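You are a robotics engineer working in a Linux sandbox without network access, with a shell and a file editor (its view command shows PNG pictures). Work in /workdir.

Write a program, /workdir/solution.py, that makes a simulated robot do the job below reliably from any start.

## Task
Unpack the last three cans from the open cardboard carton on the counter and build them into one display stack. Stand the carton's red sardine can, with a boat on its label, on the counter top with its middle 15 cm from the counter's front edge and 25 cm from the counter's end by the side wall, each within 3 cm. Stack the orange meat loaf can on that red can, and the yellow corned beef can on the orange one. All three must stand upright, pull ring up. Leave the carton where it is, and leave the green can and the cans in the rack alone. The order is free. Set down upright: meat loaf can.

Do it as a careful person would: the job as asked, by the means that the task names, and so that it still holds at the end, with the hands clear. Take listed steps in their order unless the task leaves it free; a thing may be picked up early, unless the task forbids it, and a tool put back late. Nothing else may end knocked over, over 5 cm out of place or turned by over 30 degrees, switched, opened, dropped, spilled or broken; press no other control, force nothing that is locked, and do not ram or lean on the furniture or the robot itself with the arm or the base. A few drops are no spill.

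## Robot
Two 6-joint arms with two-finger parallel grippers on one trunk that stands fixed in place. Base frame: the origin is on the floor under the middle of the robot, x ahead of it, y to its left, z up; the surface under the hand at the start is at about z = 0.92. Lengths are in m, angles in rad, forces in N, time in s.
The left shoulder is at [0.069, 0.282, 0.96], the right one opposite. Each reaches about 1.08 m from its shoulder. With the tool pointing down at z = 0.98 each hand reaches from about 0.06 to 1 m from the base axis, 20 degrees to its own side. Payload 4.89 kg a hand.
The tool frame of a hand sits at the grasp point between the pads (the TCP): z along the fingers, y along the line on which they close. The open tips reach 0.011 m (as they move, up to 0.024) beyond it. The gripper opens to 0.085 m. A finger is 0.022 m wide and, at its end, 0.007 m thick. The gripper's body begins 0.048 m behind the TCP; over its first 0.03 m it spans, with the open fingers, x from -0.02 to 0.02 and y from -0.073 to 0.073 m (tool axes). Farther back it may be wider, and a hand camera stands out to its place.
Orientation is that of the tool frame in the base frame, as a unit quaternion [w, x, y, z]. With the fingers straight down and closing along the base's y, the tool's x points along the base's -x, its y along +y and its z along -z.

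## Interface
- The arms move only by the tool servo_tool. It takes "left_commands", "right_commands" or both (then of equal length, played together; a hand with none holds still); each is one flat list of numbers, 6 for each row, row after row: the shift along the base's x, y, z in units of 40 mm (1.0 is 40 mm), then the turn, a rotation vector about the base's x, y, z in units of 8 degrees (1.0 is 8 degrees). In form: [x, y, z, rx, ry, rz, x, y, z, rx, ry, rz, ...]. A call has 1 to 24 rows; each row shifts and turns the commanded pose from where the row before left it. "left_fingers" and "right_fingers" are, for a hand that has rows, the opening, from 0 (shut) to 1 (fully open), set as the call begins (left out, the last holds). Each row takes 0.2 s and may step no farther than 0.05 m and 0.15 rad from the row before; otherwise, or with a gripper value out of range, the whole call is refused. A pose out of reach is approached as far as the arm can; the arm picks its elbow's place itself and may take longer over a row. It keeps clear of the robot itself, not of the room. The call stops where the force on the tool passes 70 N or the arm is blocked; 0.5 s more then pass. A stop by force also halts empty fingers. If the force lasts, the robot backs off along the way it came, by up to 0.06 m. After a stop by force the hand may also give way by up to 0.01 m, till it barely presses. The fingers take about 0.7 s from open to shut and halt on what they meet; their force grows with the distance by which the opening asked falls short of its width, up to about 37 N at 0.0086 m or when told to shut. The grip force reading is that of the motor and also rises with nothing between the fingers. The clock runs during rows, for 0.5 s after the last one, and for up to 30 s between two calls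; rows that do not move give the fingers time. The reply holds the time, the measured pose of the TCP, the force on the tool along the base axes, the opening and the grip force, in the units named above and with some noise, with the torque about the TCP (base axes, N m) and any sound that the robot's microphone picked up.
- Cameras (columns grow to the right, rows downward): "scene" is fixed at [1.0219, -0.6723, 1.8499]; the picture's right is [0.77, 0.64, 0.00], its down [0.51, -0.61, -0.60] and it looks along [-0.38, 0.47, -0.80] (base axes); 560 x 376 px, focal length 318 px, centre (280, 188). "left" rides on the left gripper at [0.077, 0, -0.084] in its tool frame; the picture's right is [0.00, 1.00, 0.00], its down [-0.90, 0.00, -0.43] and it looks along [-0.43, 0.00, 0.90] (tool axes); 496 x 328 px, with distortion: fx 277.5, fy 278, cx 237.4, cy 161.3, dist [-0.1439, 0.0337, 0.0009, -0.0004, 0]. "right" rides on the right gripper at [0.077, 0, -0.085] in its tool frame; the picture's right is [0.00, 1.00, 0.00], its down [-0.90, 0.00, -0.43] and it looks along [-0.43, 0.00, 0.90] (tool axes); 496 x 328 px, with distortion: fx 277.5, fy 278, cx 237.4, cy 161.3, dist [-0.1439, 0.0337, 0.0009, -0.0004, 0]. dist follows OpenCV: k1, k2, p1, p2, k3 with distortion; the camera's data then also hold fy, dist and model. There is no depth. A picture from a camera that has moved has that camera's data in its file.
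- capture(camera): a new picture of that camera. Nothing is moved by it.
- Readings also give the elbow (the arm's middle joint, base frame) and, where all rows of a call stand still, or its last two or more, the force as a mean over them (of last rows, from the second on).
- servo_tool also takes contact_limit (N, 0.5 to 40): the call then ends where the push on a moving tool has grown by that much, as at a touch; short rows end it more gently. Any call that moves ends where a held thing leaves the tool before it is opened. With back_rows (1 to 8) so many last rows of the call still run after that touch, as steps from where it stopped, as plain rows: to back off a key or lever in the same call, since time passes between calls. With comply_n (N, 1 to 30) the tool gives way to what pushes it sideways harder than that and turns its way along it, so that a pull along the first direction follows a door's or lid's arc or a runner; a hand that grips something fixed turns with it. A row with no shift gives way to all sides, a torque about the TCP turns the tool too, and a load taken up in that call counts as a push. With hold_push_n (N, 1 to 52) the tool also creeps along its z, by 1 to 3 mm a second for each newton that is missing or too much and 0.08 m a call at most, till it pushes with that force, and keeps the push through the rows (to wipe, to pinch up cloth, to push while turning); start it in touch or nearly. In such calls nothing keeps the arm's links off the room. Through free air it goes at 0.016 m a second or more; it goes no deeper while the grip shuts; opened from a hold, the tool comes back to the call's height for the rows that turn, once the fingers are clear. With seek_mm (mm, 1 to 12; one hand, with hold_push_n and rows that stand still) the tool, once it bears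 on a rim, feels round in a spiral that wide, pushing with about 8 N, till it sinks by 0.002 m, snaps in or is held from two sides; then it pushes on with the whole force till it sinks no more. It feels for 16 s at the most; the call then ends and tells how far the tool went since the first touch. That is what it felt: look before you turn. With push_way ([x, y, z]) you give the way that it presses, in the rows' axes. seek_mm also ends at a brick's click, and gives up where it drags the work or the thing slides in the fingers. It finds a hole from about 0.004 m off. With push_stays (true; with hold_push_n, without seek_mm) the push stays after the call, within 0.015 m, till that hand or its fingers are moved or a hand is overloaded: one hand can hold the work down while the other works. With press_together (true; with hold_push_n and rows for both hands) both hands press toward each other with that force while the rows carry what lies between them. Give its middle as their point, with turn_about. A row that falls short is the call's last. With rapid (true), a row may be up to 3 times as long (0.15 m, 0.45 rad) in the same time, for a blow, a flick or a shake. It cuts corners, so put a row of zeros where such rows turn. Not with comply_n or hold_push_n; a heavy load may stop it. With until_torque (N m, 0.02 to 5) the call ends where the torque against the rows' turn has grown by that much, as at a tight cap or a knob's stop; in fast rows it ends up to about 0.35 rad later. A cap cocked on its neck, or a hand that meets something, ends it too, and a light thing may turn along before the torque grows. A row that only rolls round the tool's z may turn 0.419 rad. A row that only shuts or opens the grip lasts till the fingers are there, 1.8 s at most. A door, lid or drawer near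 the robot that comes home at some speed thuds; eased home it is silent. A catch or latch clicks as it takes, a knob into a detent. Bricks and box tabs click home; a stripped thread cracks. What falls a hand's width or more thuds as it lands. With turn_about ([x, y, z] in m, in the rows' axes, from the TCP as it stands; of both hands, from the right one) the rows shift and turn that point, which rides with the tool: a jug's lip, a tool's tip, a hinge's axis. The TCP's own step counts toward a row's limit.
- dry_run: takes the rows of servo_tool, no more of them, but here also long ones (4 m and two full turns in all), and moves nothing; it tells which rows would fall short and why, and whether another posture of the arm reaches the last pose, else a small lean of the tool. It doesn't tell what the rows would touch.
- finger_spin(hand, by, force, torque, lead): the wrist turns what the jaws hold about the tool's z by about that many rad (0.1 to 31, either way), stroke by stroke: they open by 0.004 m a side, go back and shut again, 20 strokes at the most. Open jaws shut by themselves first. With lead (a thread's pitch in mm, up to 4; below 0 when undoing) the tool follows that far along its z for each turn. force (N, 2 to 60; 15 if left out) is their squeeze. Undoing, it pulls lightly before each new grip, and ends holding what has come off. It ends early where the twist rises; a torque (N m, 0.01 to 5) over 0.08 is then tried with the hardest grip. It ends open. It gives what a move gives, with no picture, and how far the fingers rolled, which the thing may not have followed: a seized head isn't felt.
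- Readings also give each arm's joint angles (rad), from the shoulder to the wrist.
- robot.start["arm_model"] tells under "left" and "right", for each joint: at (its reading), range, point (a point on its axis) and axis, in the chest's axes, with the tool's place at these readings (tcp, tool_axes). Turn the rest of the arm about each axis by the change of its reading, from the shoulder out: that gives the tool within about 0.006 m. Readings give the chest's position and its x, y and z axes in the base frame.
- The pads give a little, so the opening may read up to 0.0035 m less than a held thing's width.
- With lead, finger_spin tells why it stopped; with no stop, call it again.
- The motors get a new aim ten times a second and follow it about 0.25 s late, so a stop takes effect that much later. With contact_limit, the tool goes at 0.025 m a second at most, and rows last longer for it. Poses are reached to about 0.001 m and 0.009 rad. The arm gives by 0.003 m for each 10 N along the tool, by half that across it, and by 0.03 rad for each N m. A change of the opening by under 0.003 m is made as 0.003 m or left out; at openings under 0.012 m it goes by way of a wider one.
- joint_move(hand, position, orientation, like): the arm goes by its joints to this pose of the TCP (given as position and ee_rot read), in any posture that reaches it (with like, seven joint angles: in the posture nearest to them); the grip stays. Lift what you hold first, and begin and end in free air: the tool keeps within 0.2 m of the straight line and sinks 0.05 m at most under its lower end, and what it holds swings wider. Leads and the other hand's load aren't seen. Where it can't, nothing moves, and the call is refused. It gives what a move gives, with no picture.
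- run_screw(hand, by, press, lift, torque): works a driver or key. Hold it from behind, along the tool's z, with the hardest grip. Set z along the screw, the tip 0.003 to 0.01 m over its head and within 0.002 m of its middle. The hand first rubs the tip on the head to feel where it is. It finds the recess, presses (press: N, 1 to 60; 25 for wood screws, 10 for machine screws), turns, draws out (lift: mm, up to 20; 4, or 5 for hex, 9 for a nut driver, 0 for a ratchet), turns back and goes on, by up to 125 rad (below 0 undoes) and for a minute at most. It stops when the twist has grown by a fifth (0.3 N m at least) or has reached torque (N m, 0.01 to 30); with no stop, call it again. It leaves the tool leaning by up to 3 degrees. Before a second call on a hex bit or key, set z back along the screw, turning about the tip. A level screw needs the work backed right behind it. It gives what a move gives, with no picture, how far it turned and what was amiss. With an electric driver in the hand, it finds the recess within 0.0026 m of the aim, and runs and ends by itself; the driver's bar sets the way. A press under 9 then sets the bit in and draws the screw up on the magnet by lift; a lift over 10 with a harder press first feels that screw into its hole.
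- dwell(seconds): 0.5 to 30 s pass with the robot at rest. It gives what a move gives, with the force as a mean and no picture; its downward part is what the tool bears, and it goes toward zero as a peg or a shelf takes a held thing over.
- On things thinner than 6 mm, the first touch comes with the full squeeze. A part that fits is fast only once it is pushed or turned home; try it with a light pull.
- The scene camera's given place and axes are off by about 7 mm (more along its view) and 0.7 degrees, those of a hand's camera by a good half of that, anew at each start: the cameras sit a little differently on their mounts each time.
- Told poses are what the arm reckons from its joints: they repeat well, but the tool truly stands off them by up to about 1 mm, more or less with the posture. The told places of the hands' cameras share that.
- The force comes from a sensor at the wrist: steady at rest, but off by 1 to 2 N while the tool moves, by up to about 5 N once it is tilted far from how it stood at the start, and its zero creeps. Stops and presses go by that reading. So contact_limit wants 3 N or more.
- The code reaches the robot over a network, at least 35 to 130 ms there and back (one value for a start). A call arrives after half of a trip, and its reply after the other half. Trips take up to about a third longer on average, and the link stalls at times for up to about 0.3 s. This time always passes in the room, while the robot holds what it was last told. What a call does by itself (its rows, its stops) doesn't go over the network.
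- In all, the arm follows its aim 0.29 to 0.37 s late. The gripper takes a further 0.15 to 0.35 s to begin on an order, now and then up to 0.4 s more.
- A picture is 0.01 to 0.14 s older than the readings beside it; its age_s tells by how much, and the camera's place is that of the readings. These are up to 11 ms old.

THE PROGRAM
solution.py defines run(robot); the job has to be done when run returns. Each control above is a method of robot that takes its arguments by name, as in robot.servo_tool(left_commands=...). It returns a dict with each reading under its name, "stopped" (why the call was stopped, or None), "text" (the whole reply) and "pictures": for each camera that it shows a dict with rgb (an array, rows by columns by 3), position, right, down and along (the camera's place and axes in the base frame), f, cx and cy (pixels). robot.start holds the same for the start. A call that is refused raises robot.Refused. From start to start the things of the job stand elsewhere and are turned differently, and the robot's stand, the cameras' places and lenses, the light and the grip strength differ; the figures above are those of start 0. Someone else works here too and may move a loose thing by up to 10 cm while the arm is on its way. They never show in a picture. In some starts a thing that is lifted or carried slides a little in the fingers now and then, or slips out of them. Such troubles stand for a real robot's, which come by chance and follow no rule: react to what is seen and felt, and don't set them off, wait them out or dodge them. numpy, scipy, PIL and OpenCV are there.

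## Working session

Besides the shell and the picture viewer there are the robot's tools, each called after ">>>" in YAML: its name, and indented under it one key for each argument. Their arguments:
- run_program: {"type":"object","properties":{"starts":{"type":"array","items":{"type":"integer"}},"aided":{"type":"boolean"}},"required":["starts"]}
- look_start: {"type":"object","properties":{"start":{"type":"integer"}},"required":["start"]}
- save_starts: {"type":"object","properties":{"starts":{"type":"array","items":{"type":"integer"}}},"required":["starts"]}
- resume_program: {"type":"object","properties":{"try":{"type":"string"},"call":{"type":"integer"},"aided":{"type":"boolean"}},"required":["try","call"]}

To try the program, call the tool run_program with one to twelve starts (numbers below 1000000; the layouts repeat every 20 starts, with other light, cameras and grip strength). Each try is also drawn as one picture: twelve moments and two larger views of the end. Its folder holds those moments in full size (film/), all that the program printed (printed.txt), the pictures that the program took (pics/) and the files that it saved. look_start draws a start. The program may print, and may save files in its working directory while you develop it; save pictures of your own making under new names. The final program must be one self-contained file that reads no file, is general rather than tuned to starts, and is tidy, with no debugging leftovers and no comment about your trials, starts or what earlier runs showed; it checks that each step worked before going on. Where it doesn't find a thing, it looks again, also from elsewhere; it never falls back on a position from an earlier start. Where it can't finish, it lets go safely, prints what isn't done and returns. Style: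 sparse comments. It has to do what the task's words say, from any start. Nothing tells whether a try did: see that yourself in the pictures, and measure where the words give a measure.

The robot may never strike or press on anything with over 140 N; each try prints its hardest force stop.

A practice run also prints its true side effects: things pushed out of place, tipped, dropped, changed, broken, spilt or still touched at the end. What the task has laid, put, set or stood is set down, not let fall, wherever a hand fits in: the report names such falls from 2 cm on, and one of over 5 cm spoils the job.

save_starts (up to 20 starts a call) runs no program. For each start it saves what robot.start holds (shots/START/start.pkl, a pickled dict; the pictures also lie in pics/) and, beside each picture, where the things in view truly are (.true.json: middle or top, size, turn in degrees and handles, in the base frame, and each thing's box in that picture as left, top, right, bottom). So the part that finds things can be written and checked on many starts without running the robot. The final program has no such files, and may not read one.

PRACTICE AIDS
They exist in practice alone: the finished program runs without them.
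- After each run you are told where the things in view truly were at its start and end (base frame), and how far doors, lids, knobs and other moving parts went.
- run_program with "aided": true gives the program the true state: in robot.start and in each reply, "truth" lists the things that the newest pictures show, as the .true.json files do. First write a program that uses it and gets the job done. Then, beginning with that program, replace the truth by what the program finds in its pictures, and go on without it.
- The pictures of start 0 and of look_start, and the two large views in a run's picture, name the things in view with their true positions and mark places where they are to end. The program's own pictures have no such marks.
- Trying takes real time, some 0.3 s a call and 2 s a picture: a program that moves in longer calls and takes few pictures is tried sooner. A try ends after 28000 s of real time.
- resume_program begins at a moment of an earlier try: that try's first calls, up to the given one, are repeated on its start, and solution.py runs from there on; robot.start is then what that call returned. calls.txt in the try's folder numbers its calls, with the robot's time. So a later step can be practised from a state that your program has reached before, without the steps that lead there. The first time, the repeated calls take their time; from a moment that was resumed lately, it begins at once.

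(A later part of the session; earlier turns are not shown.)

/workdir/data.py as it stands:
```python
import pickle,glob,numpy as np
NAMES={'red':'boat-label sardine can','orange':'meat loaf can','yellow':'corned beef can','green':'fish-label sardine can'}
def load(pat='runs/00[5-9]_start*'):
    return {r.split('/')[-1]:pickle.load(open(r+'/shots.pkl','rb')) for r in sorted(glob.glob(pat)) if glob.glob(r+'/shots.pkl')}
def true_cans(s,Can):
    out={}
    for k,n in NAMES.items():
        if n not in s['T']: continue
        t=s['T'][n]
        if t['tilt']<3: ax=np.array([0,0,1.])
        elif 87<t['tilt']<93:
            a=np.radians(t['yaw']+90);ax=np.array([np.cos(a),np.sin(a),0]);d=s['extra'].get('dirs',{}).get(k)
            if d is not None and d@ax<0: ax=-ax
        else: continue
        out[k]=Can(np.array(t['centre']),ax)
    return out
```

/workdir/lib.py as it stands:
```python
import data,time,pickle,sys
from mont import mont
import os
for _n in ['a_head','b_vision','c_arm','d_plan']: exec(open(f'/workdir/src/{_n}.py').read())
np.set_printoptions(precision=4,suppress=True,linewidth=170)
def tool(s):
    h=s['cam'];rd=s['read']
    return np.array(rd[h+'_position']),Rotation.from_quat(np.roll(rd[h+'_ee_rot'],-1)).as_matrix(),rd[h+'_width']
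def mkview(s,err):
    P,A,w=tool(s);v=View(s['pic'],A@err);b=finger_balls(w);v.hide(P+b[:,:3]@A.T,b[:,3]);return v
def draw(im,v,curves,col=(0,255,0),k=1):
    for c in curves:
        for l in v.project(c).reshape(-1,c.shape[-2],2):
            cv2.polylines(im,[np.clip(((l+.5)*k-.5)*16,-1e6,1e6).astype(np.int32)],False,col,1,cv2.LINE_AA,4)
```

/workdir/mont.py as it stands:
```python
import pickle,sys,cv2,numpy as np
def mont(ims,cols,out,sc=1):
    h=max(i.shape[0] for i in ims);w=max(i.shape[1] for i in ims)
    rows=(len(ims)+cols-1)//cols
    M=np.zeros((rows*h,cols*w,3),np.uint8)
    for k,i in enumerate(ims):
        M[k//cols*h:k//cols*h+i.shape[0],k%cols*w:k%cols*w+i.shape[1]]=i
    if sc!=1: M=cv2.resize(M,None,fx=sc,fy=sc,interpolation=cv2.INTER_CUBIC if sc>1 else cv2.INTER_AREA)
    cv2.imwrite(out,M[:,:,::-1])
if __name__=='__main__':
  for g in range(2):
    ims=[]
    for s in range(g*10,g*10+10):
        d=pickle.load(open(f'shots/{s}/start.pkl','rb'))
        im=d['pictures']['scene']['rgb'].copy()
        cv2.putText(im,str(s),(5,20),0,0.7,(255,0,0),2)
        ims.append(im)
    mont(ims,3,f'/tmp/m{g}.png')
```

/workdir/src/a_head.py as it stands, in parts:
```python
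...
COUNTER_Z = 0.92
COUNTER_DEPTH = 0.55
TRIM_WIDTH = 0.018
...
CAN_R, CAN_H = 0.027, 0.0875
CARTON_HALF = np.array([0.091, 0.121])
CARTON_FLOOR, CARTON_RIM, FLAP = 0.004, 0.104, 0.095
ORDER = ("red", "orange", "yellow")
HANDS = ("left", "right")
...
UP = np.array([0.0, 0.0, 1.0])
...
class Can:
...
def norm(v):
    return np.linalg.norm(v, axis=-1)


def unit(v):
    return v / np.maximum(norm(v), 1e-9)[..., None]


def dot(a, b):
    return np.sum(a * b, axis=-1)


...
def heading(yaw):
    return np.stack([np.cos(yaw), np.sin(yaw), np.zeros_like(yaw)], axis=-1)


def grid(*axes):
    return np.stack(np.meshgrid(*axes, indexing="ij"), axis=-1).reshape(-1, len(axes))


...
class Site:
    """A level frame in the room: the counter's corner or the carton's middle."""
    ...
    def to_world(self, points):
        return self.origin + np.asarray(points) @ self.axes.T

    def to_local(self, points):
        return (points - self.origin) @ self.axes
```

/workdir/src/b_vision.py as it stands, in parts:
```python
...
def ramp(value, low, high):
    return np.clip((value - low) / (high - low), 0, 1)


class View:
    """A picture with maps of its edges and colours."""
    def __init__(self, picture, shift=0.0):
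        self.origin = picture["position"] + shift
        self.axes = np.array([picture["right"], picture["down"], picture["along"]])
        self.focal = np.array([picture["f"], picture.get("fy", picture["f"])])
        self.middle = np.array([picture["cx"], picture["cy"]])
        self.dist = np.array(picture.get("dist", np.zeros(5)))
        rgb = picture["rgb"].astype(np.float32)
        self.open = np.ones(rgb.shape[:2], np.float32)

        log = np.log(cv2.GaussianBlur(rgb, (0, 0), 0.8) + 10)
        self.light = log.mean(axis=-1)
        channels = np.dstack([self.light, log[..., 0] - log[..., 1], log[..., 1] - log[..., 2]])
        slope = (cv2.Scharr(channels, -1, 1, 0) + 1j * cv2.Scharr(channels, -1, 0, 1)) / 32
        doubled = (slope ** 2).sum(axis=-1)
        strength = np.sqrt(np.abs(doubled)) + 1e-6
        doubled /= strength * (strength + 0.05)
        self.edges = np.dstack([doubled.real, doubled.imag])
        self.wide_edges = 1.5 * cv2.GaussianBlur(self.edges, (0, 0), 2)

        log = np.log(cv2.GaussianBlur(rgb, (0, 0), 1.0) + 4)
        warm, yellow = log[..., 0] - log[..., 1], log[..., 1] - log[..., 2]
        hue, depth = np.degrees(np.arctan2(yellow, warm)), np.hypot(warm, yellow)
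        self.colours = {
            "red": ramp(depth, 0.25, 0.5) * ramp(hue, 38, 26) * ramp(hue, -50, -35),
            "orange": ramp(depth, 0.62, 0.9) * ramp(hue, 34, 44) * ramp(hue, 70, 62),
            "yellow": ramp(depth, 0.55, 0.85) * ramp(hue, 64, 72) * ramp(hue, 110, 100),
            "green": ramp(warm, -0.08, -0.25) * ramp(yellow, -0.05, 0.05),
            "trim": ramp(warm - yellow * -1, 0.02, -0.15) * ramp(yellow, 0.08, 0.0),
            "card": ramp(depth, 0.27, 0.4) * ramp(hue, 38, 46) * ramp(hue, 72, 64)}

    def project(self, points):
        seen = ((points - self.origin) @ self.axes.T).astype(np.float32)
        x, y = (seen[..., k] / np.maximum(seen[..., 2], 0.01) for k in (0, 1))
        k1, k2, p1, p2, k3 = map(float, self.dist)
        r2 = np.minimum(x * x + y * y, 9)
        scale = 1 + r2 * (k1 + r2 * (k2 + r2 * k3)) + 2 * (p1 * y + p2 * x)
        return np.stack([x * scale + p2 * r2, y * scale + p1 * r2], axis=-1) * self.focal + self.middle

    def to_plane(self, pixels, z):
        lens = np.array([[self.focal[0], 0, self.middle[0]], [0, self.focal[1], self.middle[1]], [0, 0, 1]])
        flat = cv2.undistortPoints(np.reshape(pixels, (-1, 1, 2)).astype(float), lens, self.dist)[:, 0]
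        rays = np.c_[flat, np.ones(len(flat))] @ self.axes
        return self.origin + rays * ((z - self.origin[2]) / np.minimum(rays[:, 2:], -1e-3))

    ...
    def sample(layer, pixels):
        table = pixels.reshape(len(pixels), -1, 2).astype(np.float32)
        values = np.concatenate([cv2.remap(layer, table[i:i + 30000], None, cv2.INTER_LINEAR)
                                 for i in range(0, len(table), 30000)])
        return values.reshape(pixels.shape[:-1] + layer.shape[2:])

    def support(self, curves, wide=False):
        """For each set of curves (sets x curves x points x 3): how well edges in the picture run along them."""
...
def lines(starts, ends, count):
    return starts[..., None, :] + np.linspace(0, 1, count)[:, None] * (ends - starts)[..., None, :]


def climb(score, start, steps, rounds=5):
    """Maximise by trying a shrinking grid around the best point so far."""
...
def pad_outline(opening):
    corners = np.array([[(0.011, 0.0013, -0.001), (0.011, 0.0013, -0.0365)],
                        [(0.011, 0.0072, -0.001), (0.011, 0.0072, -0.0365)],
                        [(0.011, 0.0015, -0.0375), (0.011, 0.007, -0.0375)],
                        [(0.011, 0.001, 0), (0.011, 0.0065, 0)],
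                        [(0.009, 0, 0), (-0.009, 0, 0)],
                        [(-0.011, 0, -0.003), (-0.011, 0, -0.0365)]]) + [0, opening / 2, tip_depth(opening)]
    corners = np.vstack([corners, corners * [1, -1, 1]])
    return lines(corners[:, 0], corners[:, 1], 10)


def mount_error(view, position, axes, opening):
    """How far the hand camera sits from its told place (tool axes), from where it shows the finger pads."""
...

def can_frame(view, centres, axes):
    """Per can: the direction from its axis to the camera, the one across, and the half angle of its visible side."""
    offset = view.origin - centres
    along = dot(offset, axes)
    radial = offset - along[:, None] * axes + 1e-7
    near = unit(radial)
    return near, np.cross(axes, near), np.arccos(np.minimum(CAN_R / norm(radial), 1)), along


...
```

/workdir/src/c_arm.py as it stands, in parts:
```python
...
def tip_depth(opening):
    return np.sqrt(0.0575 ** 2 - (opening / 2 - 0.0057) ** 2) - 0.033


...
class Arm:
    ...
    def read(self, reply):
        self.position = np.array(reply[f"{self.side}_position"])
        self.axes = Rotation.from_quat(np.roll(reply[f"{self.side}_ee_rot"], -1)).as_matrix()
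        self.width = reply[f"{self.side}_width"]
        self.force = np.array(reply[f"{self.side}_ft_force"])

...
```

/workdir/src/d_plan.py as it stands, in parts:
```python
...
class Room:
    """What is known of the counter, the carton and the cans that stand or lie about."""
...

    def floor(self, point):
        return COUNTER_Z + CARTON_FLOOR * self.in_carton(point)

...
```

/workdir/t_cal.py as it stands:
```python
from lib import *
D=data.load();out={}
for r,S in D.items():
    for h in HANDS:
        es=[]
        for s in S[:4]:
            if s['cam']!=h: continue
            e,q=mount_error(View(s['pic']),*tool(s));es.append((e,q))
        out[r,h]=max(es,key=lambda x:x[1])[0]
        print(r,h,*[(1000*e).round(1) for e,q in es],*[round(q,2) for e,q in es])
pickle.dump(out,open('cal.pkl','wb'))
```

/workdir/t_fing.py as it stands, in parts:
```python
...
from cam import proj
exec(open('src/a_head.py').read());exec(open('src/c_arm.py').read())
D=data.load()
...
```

View /tmp/a.png

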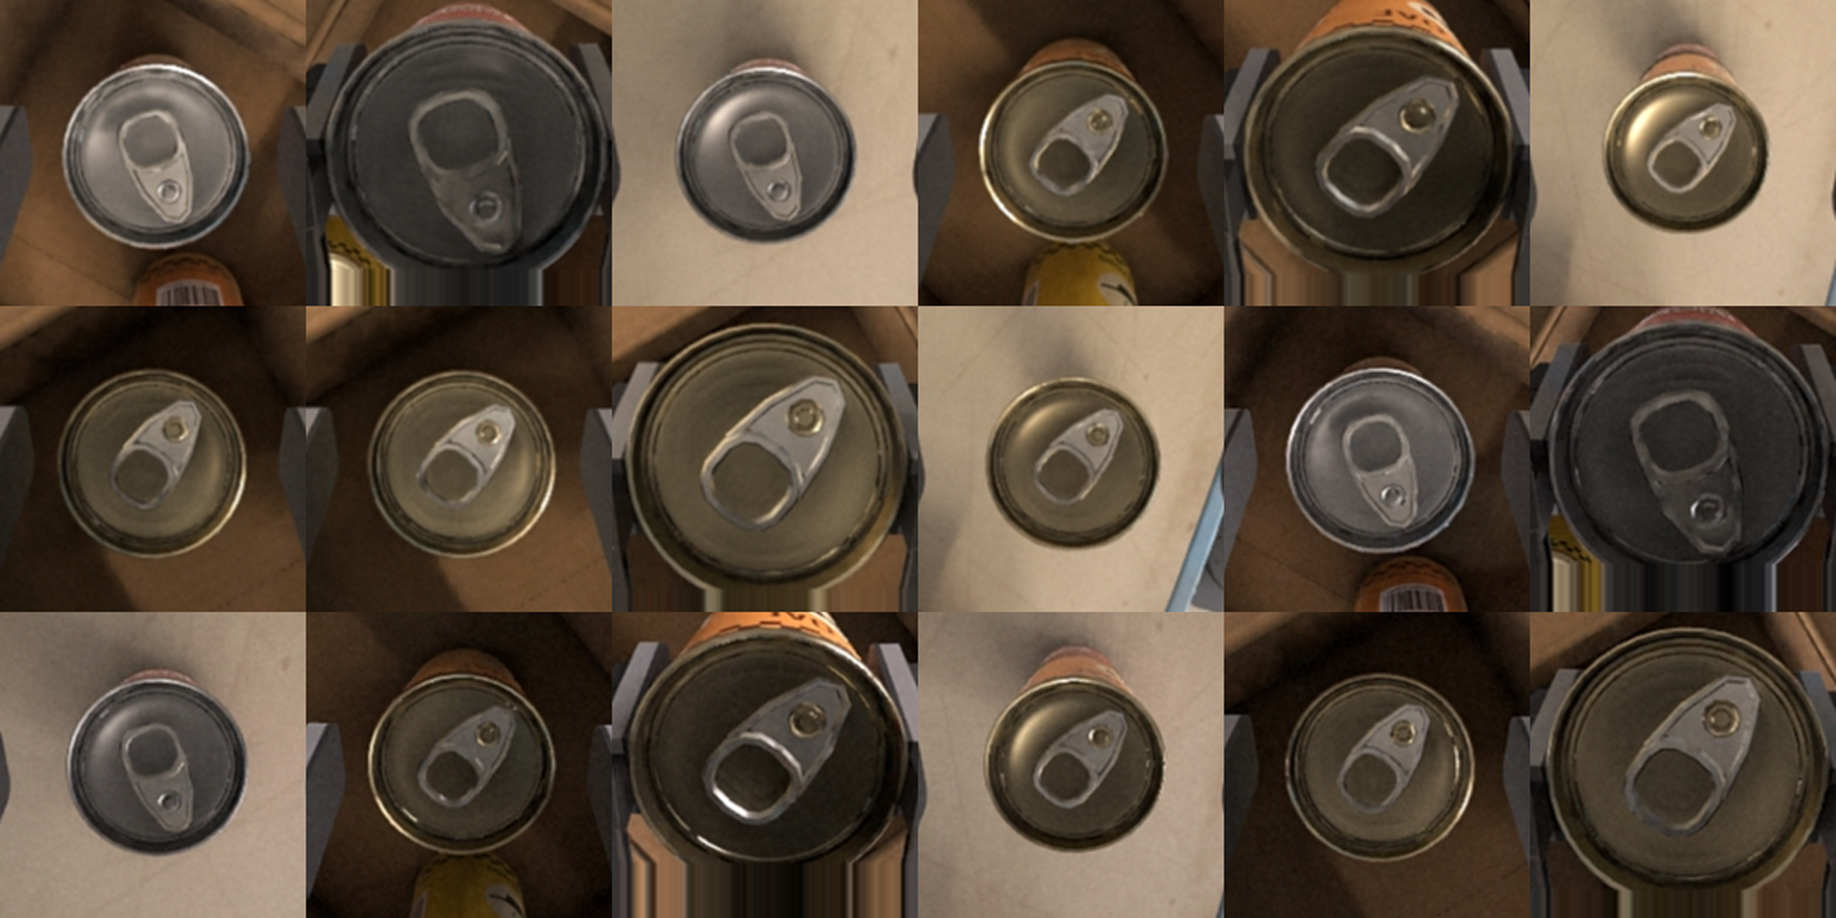

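```bash
cd /workdir && python3 - <<'E'
s=open('src/b_vision.py').read()
s=s.replace('''ramp(warm - yellow * -1, 0.02, -0.15) * ramp(yellow, 0.08, 0.0)''','''ramp(warm + yellow, 0.02, -0.15) * ramp(yellow, 0.08, 0.0)''')
s=s.replace('''(-0.011, 0, -0.0365)]]) + [0, opening / 2, tip_depth(opening)]''','''(-0.011, 0, -0.0365)]])
    corners += [0.001, opening / 2, tip_depth(opening) - 0.003]''')
s=s[:s.index('def can_frame')]
s+='''def placed(sites, points):
    """Local points as they lie for each (x, y, yaw) on the counter top."""
    sites = sites.reshape(len(sites), *[1] * (points.ndim - 1), 3)
    yaw = sites[..., 2]
    return (np.concatenate([sites[..., :2], np.full_like(sites[..., :1], COUNTER_Z)], axis=-1)
            + points[..., :1] * heading(yaw) + points[..., 1:2] * heading(yaw + np.pi / 2) + points[..., 2:] * UP)


def blobs(view, colour, least, count):
    """The middles of the largest patches of a colour."""
    mask = cv2.morphologyEx((view.colours[colour] > 0.5).astype(np.uint8), cv2.MORPH_CLOSE, np.ones((5, 5)))
    _, _, stats, middles = cv2.connectedComponentsWithStats(mask)
    areas = stats[1:, cv2.CC_STAT_AREA]
    return [middles[1 + i] for i in np.argsort(-areas)[:count] if areas[i] >= least]


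def find_counter(view):
    """The counter's front corner by the side wall, where the blue strip along its front edge ends."""
    strip = grid([0.006, 0.012], np.arange(0.006, 0.3, 0.012), [0.0])
    top = grid([0.024, 0.04, 0.08], np.arange(0.006, 0.3, 0.024), [0.0])
    beyond = grid([0.006, 0.012], np.arange(-0.04, -0.003, 0.006), [0.0])
    last = grid([0.006, 0.012], np.arange(0.004, 0.04, 0.006), [0.0])
    outline = lines(np.array([(TRIM_WIDTH, 0, 0), (TRIM_WIDTH, 0.15, 0), (0, 0, 0)]),
                    np.array([(TRIM_WIDTH, 0.15, 0), (TRIM_WIDTH, 0.3, 0), (0.15, 0, 0)]), 16)
    trim, bare = view.colours["trim"], view.open - view.colours["trim"]

    def colour_score(sites):
        shares = [view.sample(layer, view.project(placed(sites, points))).mean(axis=-1)
                  for layer, points in ((trim, strip), (trim, last), (bare, top), (bare, beyond))]
        return np.prod(shares, axis=0)

    sites = grid(np.arange(0.2, 0.75, 0.006), np.arange(-0.9, 0.1, 0.008), [0.0])
    ends = view.sample(trim, view.project(placed(sites, last))).mean(axis=-1) > 0.5
    sites = np.concatenate([sites[ends] + [0, 0, yaw] for yaw in np.radians(np.arange(-9, 10, 1.5))])
    if not len(sites):
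        return None
    site, _ = climb(lambda s: colour_score(s) + view.support([placed(s, outline)], wide=True),
                    sites[np.argmax(colour_score(sites) + view.support([placed(sites, outline)], wide=True))],
                    [0.003, 0.003, 0.01])
    if colour_score(site[None])[0] < 0.5:
        return None
    return Site(np.r_[site[:2], COUNTER_Z], site[2])


def carton_outline():
    x, y = CARTON_HALF
    rim, drop = CARTON_RIM - 0.002, -0.012 * UP
    front, back, side = np.array([(-x, y, rim), (x, y, rim), (0, FLAP, 0)])
    mirror = np.array([1, -1, 1])
    half = np.array([(front, back), (front, front * [1, 0, 1]), (back, back * [1, 0, 1]),
                     (front, front + side + drop), (back, back + side + drop),
                     (front + side + drop, back + side + drop), (back, back + [FLAP, 0, 0] + drop)])
    both = np.vstack([half, half * mirror])
    return lines(both[:, 0], both[:, 1], 12)


def find_carton(view):
    """The open carton, from its rim and its spread flaps."""
    outline = carton_outline()
    card = grid(np.linspace(-0.07, 0.07, 4), np.linspace(-0.2, 0.2, 9), [CARTON_RIM - 0.006])

    def score(sites, wide=True):
        return (view.support([placed(sites, outline)], wide)
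                + 0.3 * view.sample(view.colours["card"], view.project(placed(sites, card))).mean(axis=-1))

    fits = []
    for pixel in blobs(view, "card", 2500, 2):
        middle = view.to_plane(pixel, COUNTER_Z + CARTON_RIM)[0]
        sites = grid(middle[0] + np.arange(-0.08, 0.081, 0.008), middle[1] + np.arange(-0.12, 0.121, 0.008),
                     np.radians(np.arange(-16, 17, 4)))
        fits += [climb(score, site, [0.004, 0.004, 0.03], 4) for site in sites[np.argsort(-score(sites))[:5]]]
    if not fits:
        return None, 0.0
    site, quality = climb(lambda s: score(s, wide=False), max(fits, key=lambda fit: fit[1])[0], [0.001, 0.001, 0.005], 3)
    return Site(np.r_[site[:2], COUNTER_Z], site[2]), quality


def can_fit(view, centres, axes, colour, wide=False):
    """Per pose: the edges' support for a can's outline, its label's colour, and how much of the label shows."""
    offset = view.origin - centres
    along = dot(offset, axes)
    radial = offset - along[:, None] * axes + 1e-7
    near = unit(radial)
    across = np.cross(axes, near)
    half = np.arccos(np.minimum(CAN_R / norm(radial), 1))[:, None, None]

    def surface(angles, heights, radius=CAN_R):
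        ring = np.cos(angles)[..., None] * near[:, None, None] + np.sin(angles)[..., None] * across[:, None, None]
        return centres[:, None, None] + radius * ring + (heights * CAN_H / 2)[..., None] * axes[:, None, None]

    ends = np.array([[-1.0], [1.0]])
    arcs = np.where(along[:, None, None] * ends > CAN_H / 2, np.pi, half) * np.linspace(-1, 1, 29)
    flanks = surface(half * ends, np.linspace(-1, 1, 8) * (half > 0))
    edges = view.support([surface(arcs, ends, CAN_R - 0.0002), flanks], wide)
    pixels = view.project(surface(half * np.linspace(-0.6, 0.6, 7), np.linspace(-0.8, 0.8, 5)[:, None]))
    shown = ramp((norm(radial) - CAN_R) / norm(offset), 0.03, 0.35)
    return edges, *(shown * view.sample(layer, pixels).mean(axis=(1, 2)) for layer in (view.colours[colour], view.open))


def can_score(views, centres, axes, colour, wide=False):
    fits = [can_fit(view, centres, axes, colour, wide) for view in views]
    return sum(edges + 0.5 * (label - 0.2 * shown) for edges, label, shown in fits)


def resting(tries, z, lying):
    """Centres and axes for (x, y) of standing cans or (x, y, bearing) of lying ones."""
    centres = np.c_[tries[:, :2], np.full(len(tries), z)]
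    return centres, heading(tries[:, 2]) if lying else np.tile(UP, (len(tries), 1))


def settle(views, can, colour, reach):
    """The best fit of a resting can within reach of a guess, and its score."""
    lying, z = not can.standing, can.centre[2]
    step = 0.005 if lying else 0.003
    shifts = np.arange(-reach, reach + 1e-6, step)
    turns = [np.arctan2(can.axis[1], can.axis[0]) + np.radians(np.arange(-12, 13, 6))] if lying else []
    tries = grid(can.centre[0] + shifts, can.centre[1] + shifts, *turns)
    best = tries[np.argmax(can_score(views, *resting(tries, z, lying), colour, wide=True))]
    for wide, steps in ((True, [0.002, 0.002, 0.05]), (False, [0.001, 0.001, 0.02])):
        best, score = climb(lambda t: can_score(views, *resting(t, z, lying), colour, wide), best, steps[:len(best)], 3)
    centres, axes = resting(best[None], z, lying)
    return Can(centres[0], axes[0] if lying else can.axis), score


def evidence(views, can, colour):
    """The best edge support in any view, and the share of the label that has the colour."""
    edges, label, shown = np.array([can_fit(view, can.centre[None], can.axis[None], colour) for view in views])[..., 0].T
    return edges.max(), label.sum() / (shown.sum() + 0.1)


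def find_can(views, colour, room):
    """Search the views for the can of a colour: standing, stacked or lying."""
    guesses = []
    for view in views:
        for pixel in blobs(view, colour, 50, 3):
            for height, lying in ((CAN_R, True), (CAN_H / 2, False), (1.5 * CAN_H, False), (2.5 * CAN_H, False)):
                spot = view.to_plane(pixel, COUNTER_Z + height + 0.015 * lying)[0]
                if COUNTER_Z + height > view.origin[2] - 0.08 or not room.on_counter(spot, 0.03):
                    continue
                z, shifts = room.floor(spot) + height, np.arange(-0.036, 0.037, 0.008 if lying else 0.004)
                turns = [np.radians(np.arange(0, 180, 15))] if lying else []
                centres, axes = resting(grid(spot[0] + shifts, spot[1] + shifts, *turns), z, lying)
                scores = can_score([view], centres, axes, colour, wide=True)
                best = np.argmax(scores)
                guesses.append((scores[best], Can(centres[best], axes[best])))
    guesses.sort(key=lambda guess: -guess[0])
    fits = [settle(views, can, colour, 0.006) for score, can in guesses[:6] if room.on_counter(can.centre)]
    return max(fits, key=lambda fit: fit[1])[0] if fits else None
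'''
open('src/b_vision.py','w').write(s)
s=open('src/d_plan.py').read()
s=s.replace('''    def floor(self, point):''','''    def on_counter(self, point, margin=0.0):
        x, y, _ = self.counter.to_local(point)
        return -margin < x < COUNTER_DEPTH + margin and -margin < y < COUNTER_LENGTH + margin

    def floor(self, point):''')
open('src/d_plan.py','w').write(s)
s=open('src/a_head.py').read()
s=s.replace("COUNTER_DEPTH = 0.55","COUNTER_DEPTH, COUNTER_LENGTH = 0.55, 1.23")
open('src/a_head.py','w').write(s)
E
cat >> lib.py <<'E'
def true_room(T):
    room=Room()
    room.counter=Site(np.array([T['counter top']['top'][0]-.282,T['counter top']['top'][1]-.618,.92]),0.)
    room.carton=Site(np.r_[T['sardine carton']['centre'][:2],.92],0.)
    return room
E
python3 t_cal.py >/dev/null
cat > t_site.py <<'E'
from lib import *
import json
ims=[]
for n in range(20):
    d=pickle.load(open(f'shots/{n}/start.pkl','rb'))
    import glob
    T={}
    for f in glob.glob(f'shots/{n}/pics/*.true.json'):
        j=json.load(open(f));j=j if isinstance(j,list) else j.get('things',j)
        for t in j: T[t['name']]=t
    room=true_room(T);V={}
    for h in HANDS:
        s=dict(cam=h,read=d,pic=d['pictures'][h]);e,q=mount_error(View(s['pic']),*tool(s));V[h]=mkview(s,e)
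    t0=time.time();c=find_counter(V['right']);c2=find_counter(V['left']);t1=time.time();b,q=find_carton(V['left']);b2,q2=find_carton(V['right']);t2=time.time()
    f=lambda a,b: None if a is None else (np.r_[(a.origin-b.origin)[:2]*1000,np.degrees(a.yaw)]).round(1)
    print(n,f(c,room.counter),f(c2,room.counter),f(b,room.carton),round(q,2),f(b2,room.carton),round(q2,2),round(t1-t0,1),round(t2-t1,1))
D=data.load();cal=pickle.load(open('cal.pkl','rb'))
for r,S in D.items():
    if r<'006': continue
    s=S[2];v=mkview(s,cal[r,'left']);b,q=find_carton(v);print(r,f(b,true_room(s['T']).carton),round(q,2))
    im=s['pic']['rgb'].copy();draw(im,v,[b.to_world(carton_outline())]);ims.append(im)
mont(ims[:6],3,'/tmp/a.png')
E
time python3 t_site.py
```

```text
0 [0.6 0.7 0.1] None [ 0.8 -1.6 -0.1] 0.71 [-174.2 -100.4    1.5] 0.29 0.1 0.4
1 None [-32.  413.9  -6.3] [-0.8 -3.6  0.4] 0.74 [1.3 0.8 0.3] 0.5 0.1 0.3
2 [-3.5  1.8 -0.4] None [ 1.2  0.3 -0.2] 0.62 [0.9 2.5 0.1] 0.37 0.1 0.6
3 [ 3.6 -1.3 -0. ] [-36.1 424.1  -7.5] [ 3.5 -0.   0.3] 0.74 [-161.8 -143.1    0.7] 0.26 0.2 0.4
4 [-2.2  3.6 -0.5] [-27.3 436.1  -6.4] [ 3.7 -2.  -0.4] 0.69 [ 3.7  4.1 -0.2] 0.6 0.1 0.4
5 [-0.1  6.3 -0.3] [-37.7 418.3  -7.5] [ 1.9 -3.8  0.3] 0.62 [10.   3.1  0.1] 0.55 0.2 0.6
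6 [-2.8  2.3 -0.7] [-45.5 416.1 -10.1] [ 5.4  1.8 -0.4] 0.66 [ 9.8  0.  -0.3] 0.53 0.2 0.5
7 [-0.1 -2.4  0. ] [-42.5 430.4  -9.6] [ 5.3 -1.6 -0.6] 0.69 [-173.8  -48.2    0.1] 0.34 0.2 0.5
8 [ 0.2 -0.5 -0.2] None [ 0.4 -2.1  0.1] 0.76 [2.7 1.8 0.3] 0.58 0.2 0.4
9 [-1.5  0.9 -0.3] [-40.6 394.2  -9.2] [ 6.2 -4.5  0.2] 0.65 [ 3.3  1.6 -0.4] 0.59 0.2 0.6
10 [-3.6 -2.6 -0.4] None [-1.5 -1.7 -0.4] 0.76 [-0.7 -2.9 -0. ] 0.77 0.1 0.4
11 [-0.6 -0.9  0.3] None [-0.2 -1.9 -0.7] 0.6 [-2.4  0.5  0.6] 0.4 0.1 0.3
12 [-3.5  5.2 -1. ] [-31.3 430.8  -6.8] [ 2.5 -1.1 -0.4] 0.76 [ 3.8  2.2 -0.2] 0.67 0.1 0.4Traceback (most recent call last):
  File "/workdir/t_site.py", line 11, in <module>
    room=true_room(T);V={}
  File "/workdir/lib.py", line 17, in true_room
    room.counter=Site(np.array([T['counter top']['top'][0]-.282,T['counter top']['top'][1]-.618,.92]),0.)
                                ~^^^^^^^^^^^^^^^
KeyError: 'counter top'

real	0m12.786s
user	0m12.568s
sys	0m0.711s
```

View /tmp/a.png

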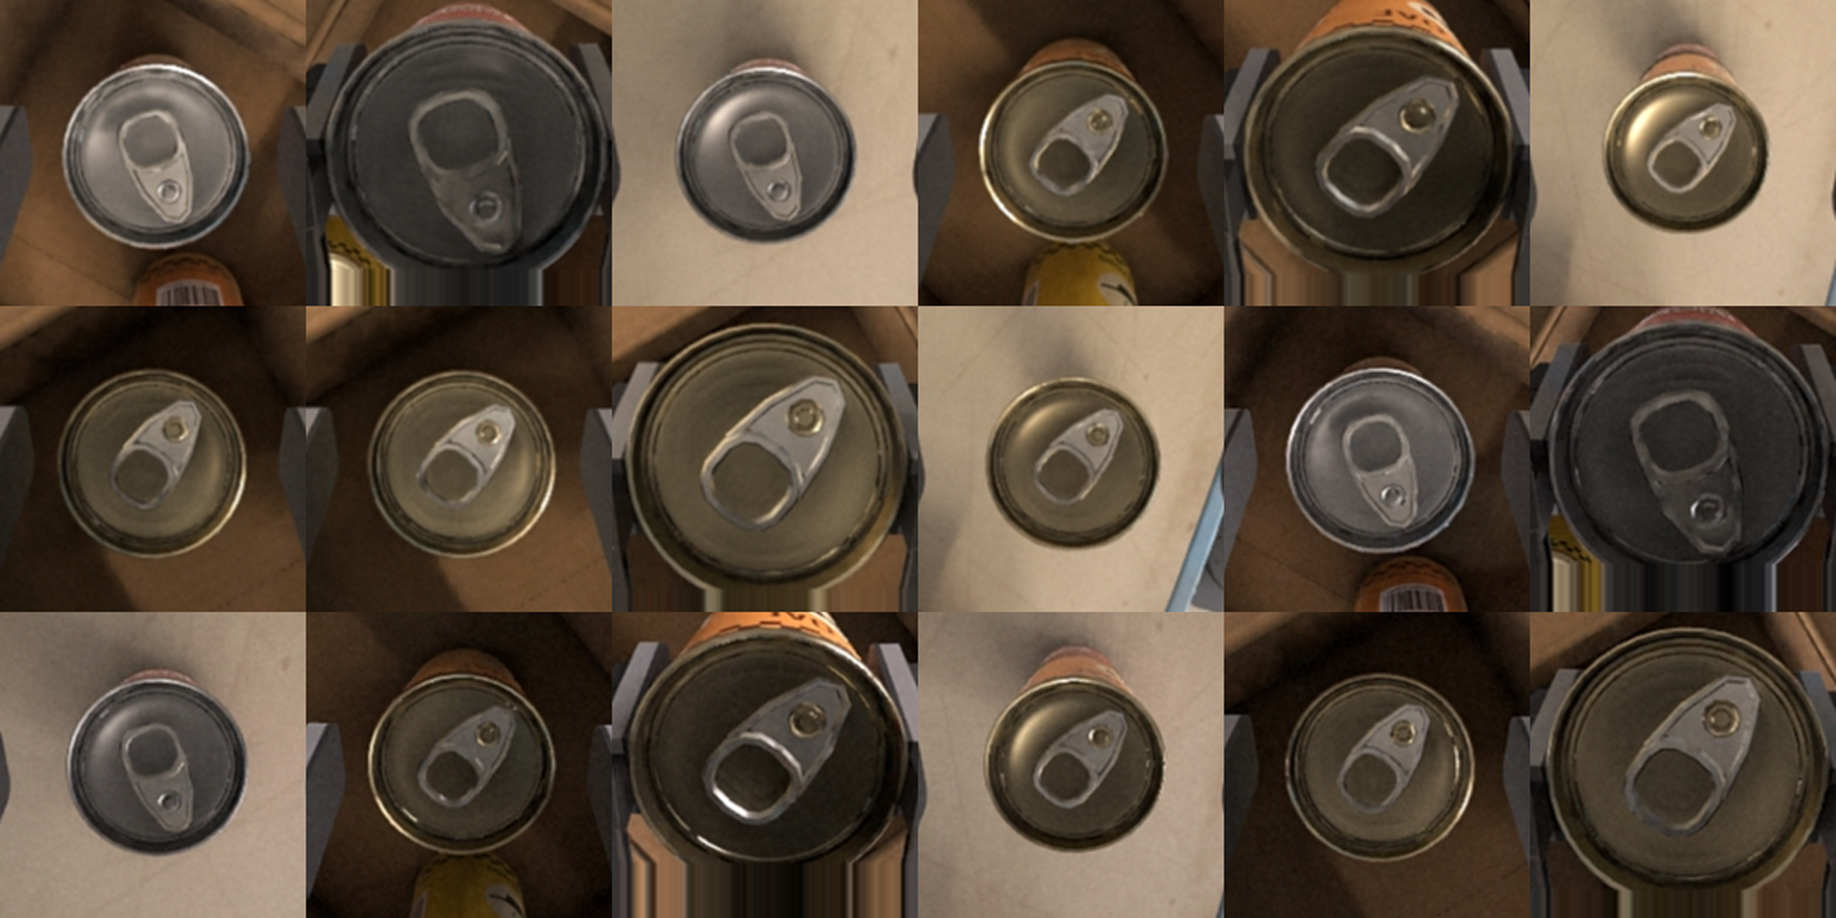

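```bash
cd /workdir && python3 - <<'E'
s=open('src/b_vision.py').read()
s=s.replace('''beyond = grid([0.006, 0.012], np.arange(-0.04, -0.003, 0.006), [0.0])''','''beyond = grid(np.arange(0, 0.05, 0.006), [-0.03, -0.02, -0.01], [0.0])''')
s=s.replace('''    site, _ = climb(lambda s: colour_score''','''    site, quality = climb(lambda s: colour_score''')
s=s.replace('''    if colour_score(site[None])[0] < 0.5:
        return None
    return Site(np.r_[site[:2], COUNTER_Z], site[2])''','''    return Site(np.r_[site[:2], COUNTER_Z], site[2]), quality''')
s=s.replace('''    if not len(sites):
        return None
    site, quality''','''    if not len(sites):
        return None, 0.0
    site, quality''')
open('src/b_vision.py','w').write(s)
s=open('t_site.py').read()
s=s.replace("    room=true_room(T);V={}","    if 'counter top' not in T: T['counter top']={'top':[T['sardine carton']['centre'][0]+.05,round((T['sardine carton']['centre'][1]-.01)/.05)*.05]}\n    room=true_room(T);V={}")
s=s.replace("c=find_counter(V['right']);c2=find_counter(V['left'])","c,qc=find_counter(V['right']);c2,qc2=find_counter(V['left'])")
s=s.replace("print(n,f(c,room.counter),f(c2,room.counter),f(b,room.carton),round(q,2),f(b2,room.carton),round(q2,2),round(t1-t0,1),round(t2-t1,1))","print(n,f(c,room.counter),round(qc,2),'L',round(qc2,2),f(b,room.carton),round(q,2))\n    if qc<1.3: ims.append(d['pictures']['right']['rgb'])")
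open('t_site.py','w').write(s)
E
time python3 t_site.py
```

```text
0 [0.6 0.7 0.1] 1.7 L 1.26 [ 0.8 -1.6 -0.1] 0.71
1 [ -2.  182.4   0. ] 1.29 L 1.25 [-0.8 -3.6  0.4] 0.74
2 [-3.5  1.8 -0.4] 1.75 L 1.27 [ 1.2  0.3 -0.2] 0.62
3 [ 3.6 -1.3 -0. ] 1.74 L 1.25 [ 3.5 -0.   0.3] 0.74
4 [-2.2  3.6 -0.5] 1.76 L 1.23 [ 3.7 -2.  -0.4] 0.69
5 [-0.1  6.3 -0.3] 1.72 L 1.3 [ 1.9 -3.8  0.3] 0.62
6 [-2.1  3.8 -0.4] 1.67 L 1.28 [ 5.4  1.8 -0.4] 0.66
7 [-0.1 -2.4  0. ] 1.79 L 1.28 [ 5.3 -1.6 -0.6] 0.69
8 [ 0.2 -0.5 -0.2] 1.74 L 1.26 [ 0.4 -2.1  0.1] 0.76
9 [-1.5  0.9 -0.3] 1.72 L 1.26 [ 6.2 -4.5  0.2] 0.65
10 [-3.6 -2.6 -0.4] 1.76 L 1.28 [-1.5 -1.7 -0.4] 0.76
11 [-0.6 -0.9  0.3] 1.75 L 0.6 [-0.2 -1.9 -0.7] 0.6
12 [-3.5  5.2 -1. ] 1.53 L 1.3 [ 2.5 -1.1 -0.4] 0.76
13 [-6.3  1.1 -0.7] 1.75 L 1.31 [ 2.6 -1.   0.4] 0.65
14 [ 0.8 -2.2  0.3] 1.71 L 1.26 [-0.6 -2.7 -0.3] 0.76
15 [-2.7  4.7 -0.8] 1.69 L 1.32 [ 1.6 -0.4  0.4] 0.7
16 [-5.6  4.1 -1. ] 1.49 L 1.26 [ 4.7  0.  -0.5] 0.73
17 [ 1.7 -7.4 -0.1] 1.74 L 1.23 [ 2.2 -0.2  0.4] 0.66
18 [-5.1  1.4 -0.6] 1.76 L 1.26 [ 1.   0.5 -0.3] 0.75Traceback (most recent call last):
  File "/workdir/t_site.py", line 12, in <module>
    room=true_room(T);V={}
  File "/workdir/lib.py", line 18, in true_room
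    room.carton=Site(np.r_[T['sardine carton']['centre'][:2],.92],0.)
                           ~^^^^^^^^^^^^^^^^^^
KeyError: 'sardine carton'

real	0m18.087s
user	0m17.604s
sys	0m1.112s
```

View /tmp/a.png

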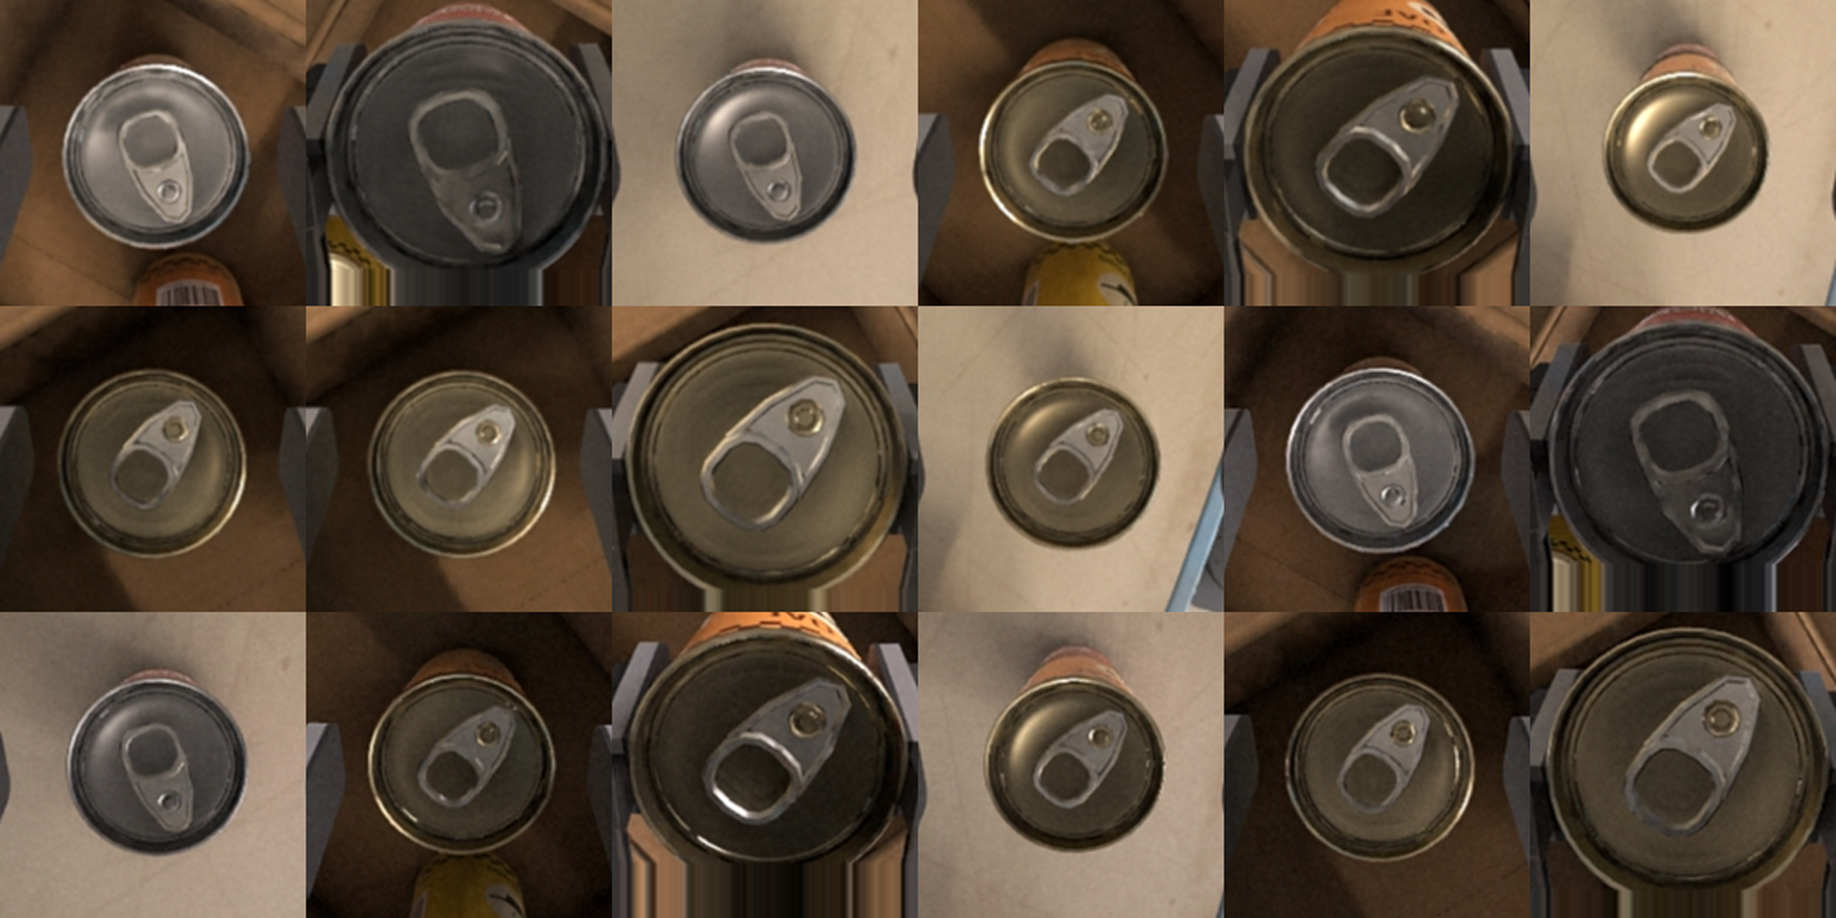

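```bash
cd /workdir && python3 - <<'E'
s=open('src/b_vision.py').read()
s=s.replace('''        shares = [view.sample(layer, view.project(placed(sites, points))).mean(axis=-1)
                  for layer, points in ((trim, strip), (trim, last), (bare, top), (bare, beyond))]
        return np.prod(shares, axis=0)''','''        return np.prod([view.sample(layer, view.project(placed(sites, points))).mean(axis=-1) ** power
                        for layer, points, power in ((trim, strip, 1), (trim, last, 1), (bare, top, 2), (bare, beyond, 4))],
                       axis=0)''')
open('src/b_vision.py','w').write(s)
s=open('t_site.py').read()
s=s.replace("range(20)","range(19)")
open('t_site.py','w').write(s)
E
python3 t_site.py | awk '{printf "%s | ", $0; if (NR%2==0) print ""}'
cat > t_find.py <<'E'
from lib import *
D=data.load(sys.argv[1] if len(sys.argv)>1 else 'runs/00[6-8]_start*');cal=pickle.load(open('cal.pkl','rb'))
from collections import defaultdict
res=defaultdict(list);ims=[];T0=time.time();n=0
for r,S in D.items():
    for s in S:
        if s['cam']=='scene' or s['tag'] not in('over','goal','high','mid','lying','lost'): continue
        v=mkview(s,cal[r,s['cam']]);room=true_room(s['T']);cans=data.true_cans(s,Can)
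        im=s['pic']['rgb'].copy();bad=False
        for k in (*ORDER,'green'):
            c=find_can([v],k,room);n+=1
            t=cans.get(k);te=evidence([v],t,k) if t else (0,0)
            e=evidence([v],c,k) if c else (0,0)
            ok=c is not None and t is not None and norm(c.centre-t.centre)<.008 and abs(c.axis@t.axis)>.98
            res['ok' if ok else 'bad'].append((*e,*te))
            if ok: res['err'+('S' if t.standing else 'L')].append((norm(c.centre-t.centre)*1000,np.degrees(np.arccos(min(1,abs(c.axis@t.axis))))))
            if not ok and (e[0]>.42 and e[1]>.2 or te[0]>.4 and te[1]>.2): print(r,s['tag'],k,'found',c and c.centre,np.round(e,2),'true',t and t.centre,np.round(te,2));bad=True
        if bad: ims.append(im)
print((time.time()-T0)/n)
for k,v in res.items(): print(k,len(v),'\n',np.percentile(v,[0,5,25,50,75,95,100],axis=0).T.round(2))
if ims: mont(ims[:12],4,'/tmp/a.png')
E
time python3 t_find.py
```

```text
0 [0.6 0.7 0.1] 1.7 L 0.81 [ 0.8 -1.6 -0.1] 0.71 | 1 [ -3.2 144.7  -0.2] 0.84 L 0.78 [-0.8 -3.6  0.4] 0.74 | 
2 [-3.5  1.8 -0.4] 1.75 L 0.87 [ 1.2  0.3 -0.2] 0.62 | 3 [ 3.6 -1.3 -0. ] 1.74 L 0.82 [ 3.5 -0.   0.3] 0.74 | 
4 [-2.2  3.6 -0.5] 1.76 L 0.81 [ 3.7 -2.  -0.4] 0.69 | 5 [-0.1  6.3 -0.3] 1.72 L 0.86 [ 1.9 -3.8  0.3] 0.62 | 
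6 [-2.6  6.4 -0.5] 1.67 L 0.87 [ 5.4  1.8 -0.4] 0.66 | 7 [-0.1 -2.4  0. ] 1.79 L 0.8 [ 5.3 -1.6 -0.6] 0.69 | 
8 [ 0.2 -0.5 -0.2] 1.74 L 0.82 [ 0.4 -2.1  0.1] 0.76 | 9 [-1.5  0.9 -0.3] 1.72 L 0.79 [ 6.2 -4.5  0.2] 0.65 | 
10 [-3.6 -2.6 -0.4] 1.76 L 0.82 [-1.5 -1.7 -0.4] 0.76 | 11 [-0.6 -0.9  0.3] 1.75 L 0.54 [-0.2 -1.9 -0.7] 0.6 | 
12 [-3.5  5.2 -1. ] 1.53 L 0.91 [ 2.5 -1.1 -0.4] 0.76 | 13 [-6.3  1.1 -0.7] 1.75 L 0.88 [ 2.6 -1.   0.4] 0.65 | 
14 [ 0.8 -2.2  0.3] 1.71 L 0.82 [-0.6 -2.7 -0.3] 0.76 | 15 [-2.7  4.7 -0.8] 1.69 L 0.94 [ 1.6 -0.4  0.4] 0.7 | 
16 [-5.6  4.1 -1. ] 1.49 L 0.84 [ 4.7  0.  -0.5] 0.73 | 17 [ 1.7 -7.4 -0.1] 1.74 L 0.81 [ 2.2 -0.2  0.4] 0.66 | 
18 [-5.1  1.4 -0.6] 1.76 L 0.79 [ 1.   0.5 -0.3] 0.75 | 006_start0 [-1.5  3.2  0.3] 0.8 | 
007_start10 [-2.9  1.   0.2] 0.59 | 007_start2 [-0.8  2.7 -0.2] 0.78 | 
007_start3 [-1.   6.1 -0.3] 0.78 | 007_start5 [-2.9  0.4 -0.9] 0.76 | 
007_start6 [ 1.1  5.  -0.3] 0.77 | 007_start7 [ 1.3  5.2 -0.6] 0.71 | 
007_start8 [0.6 1.6 0.1] 0.79 | 007_start9 [1.  3.1 0.2] 0.77 | 
008_start27 [ 0.3  0.9 -0.7] 0.68 | 008_start30 [ 6.4  0.7 -0.4] 0.53 | 
008_start33 [-0.4  3.3 -0.6] 0.73 | 008_start42 [ 2.3  1.1 -0.1] 0.77 | 
008_start56 [-0.5  4.2 -1.1] 0.77 | 008_start61 [ 1.4  3.9 -1. ] 0.55 | 
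006_start0 over green found [ 0.8277 -0.1864  0.9637] [0.45 0.67] true None [0 0]
007_start3 goal orange found [0.6367 0.1939 0.951 ] [0.44 0.35] true [0.64  0.218 0.968] [0.18 0.63]
007_start7 over green found [ 0.8703 -0.161   0.9637] [0.55 0.54] true None [0 0]
008_start27 over orange found [0.7507 0.2464 0.9677] [0.73 0.04] true [0.69  0.172 0.968] [0.63 0.5 ]
008_start27 over green found [ 0.8727 -0.1629  0.9637] [0.58 0.49] true None [0 0]
008_start27 mid green found [ 0.8603 -0.1514  0.947 ] [0.46 0.35] true [ 0.87  -0.158  0.964] [0.27 0.62]
008_start30 over orange found [0.6495 0.1917 0.9677] [0.77 0.23] true [0.59  0.118 0.968] [0.61 0.13]
008_start42 over green found [ 0.825  -0.1786  0.9637] [0.43 0.47] true [ 0.82  -0.171  0.964] [0.39 0.29]
008_start56 over orange found [0.6215 0.2732 0.951 ] [0.42 0.57] true [0.64  0.173 0.968] [0.65 0.38]
0.043940940546611
ok 136 
 [[0.15 0.31 0.43 0.64 0.73 0.77 0.8 ]
 [0.02 0.13 0.3  0.55 0.67 0.74 0.78]
 [0.1  0.23 0.36 0.55 0.64 0.74 0.77]
 [0.01 0.08 0.29 0.5  0.62 0.71 0.75]]
errS 106 
 [[0.27 0.53 1.64 2.42 3.55 5.88 6.99]
 [0.   0.   0.   0.   0.   0.   0.  ]]
bad 116 
 [[ 0.    0.    0.    0.    0.33  0.73  0.79]
 [ 0.    0.    0.    0.    0.19  0.55  0.73]
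 [-0.03  0.    0.    0.    0.16  0.64  0.71]
 [ 0.    0.    0.    0.    0.2   0.63  0.71]]
errL 30 
 [[0.18 0.42 0.78 1.48 2.61 4.95 5.48]
 [0.   0.02 0.21 0.44 0.68 3.6  4.92]]
real	0m11.451s
user	0m11.605s
sys	0m0.128s
```

```bash
cd /workdir && cat > t_v.py <<'E'
from lib import *
D=data.load('runs/00[6-8]_start*');cal=pickle.load(open('cal.pkl','rb'));ims=[]
for r in ['008_start27','008_start30','008_start56','007_start10']:
    s=D[r][2];v=mkview(s,cal[r,'left']);im=s['pic']['rgb'].copy()
    ims.append(im.copy());draw(im,v,[true_room(s['T']).carton.to_world(carton_outline())]);ims.append(im)
    ims.append((255*np.dstack([v.colours['red'],v.colours['yellow'],v.colours['orange']])).astype(np.uint8))
mont(ims,3,'/tmp/a.png')
E
python3 t_v.py
```

```text
(no output)
```

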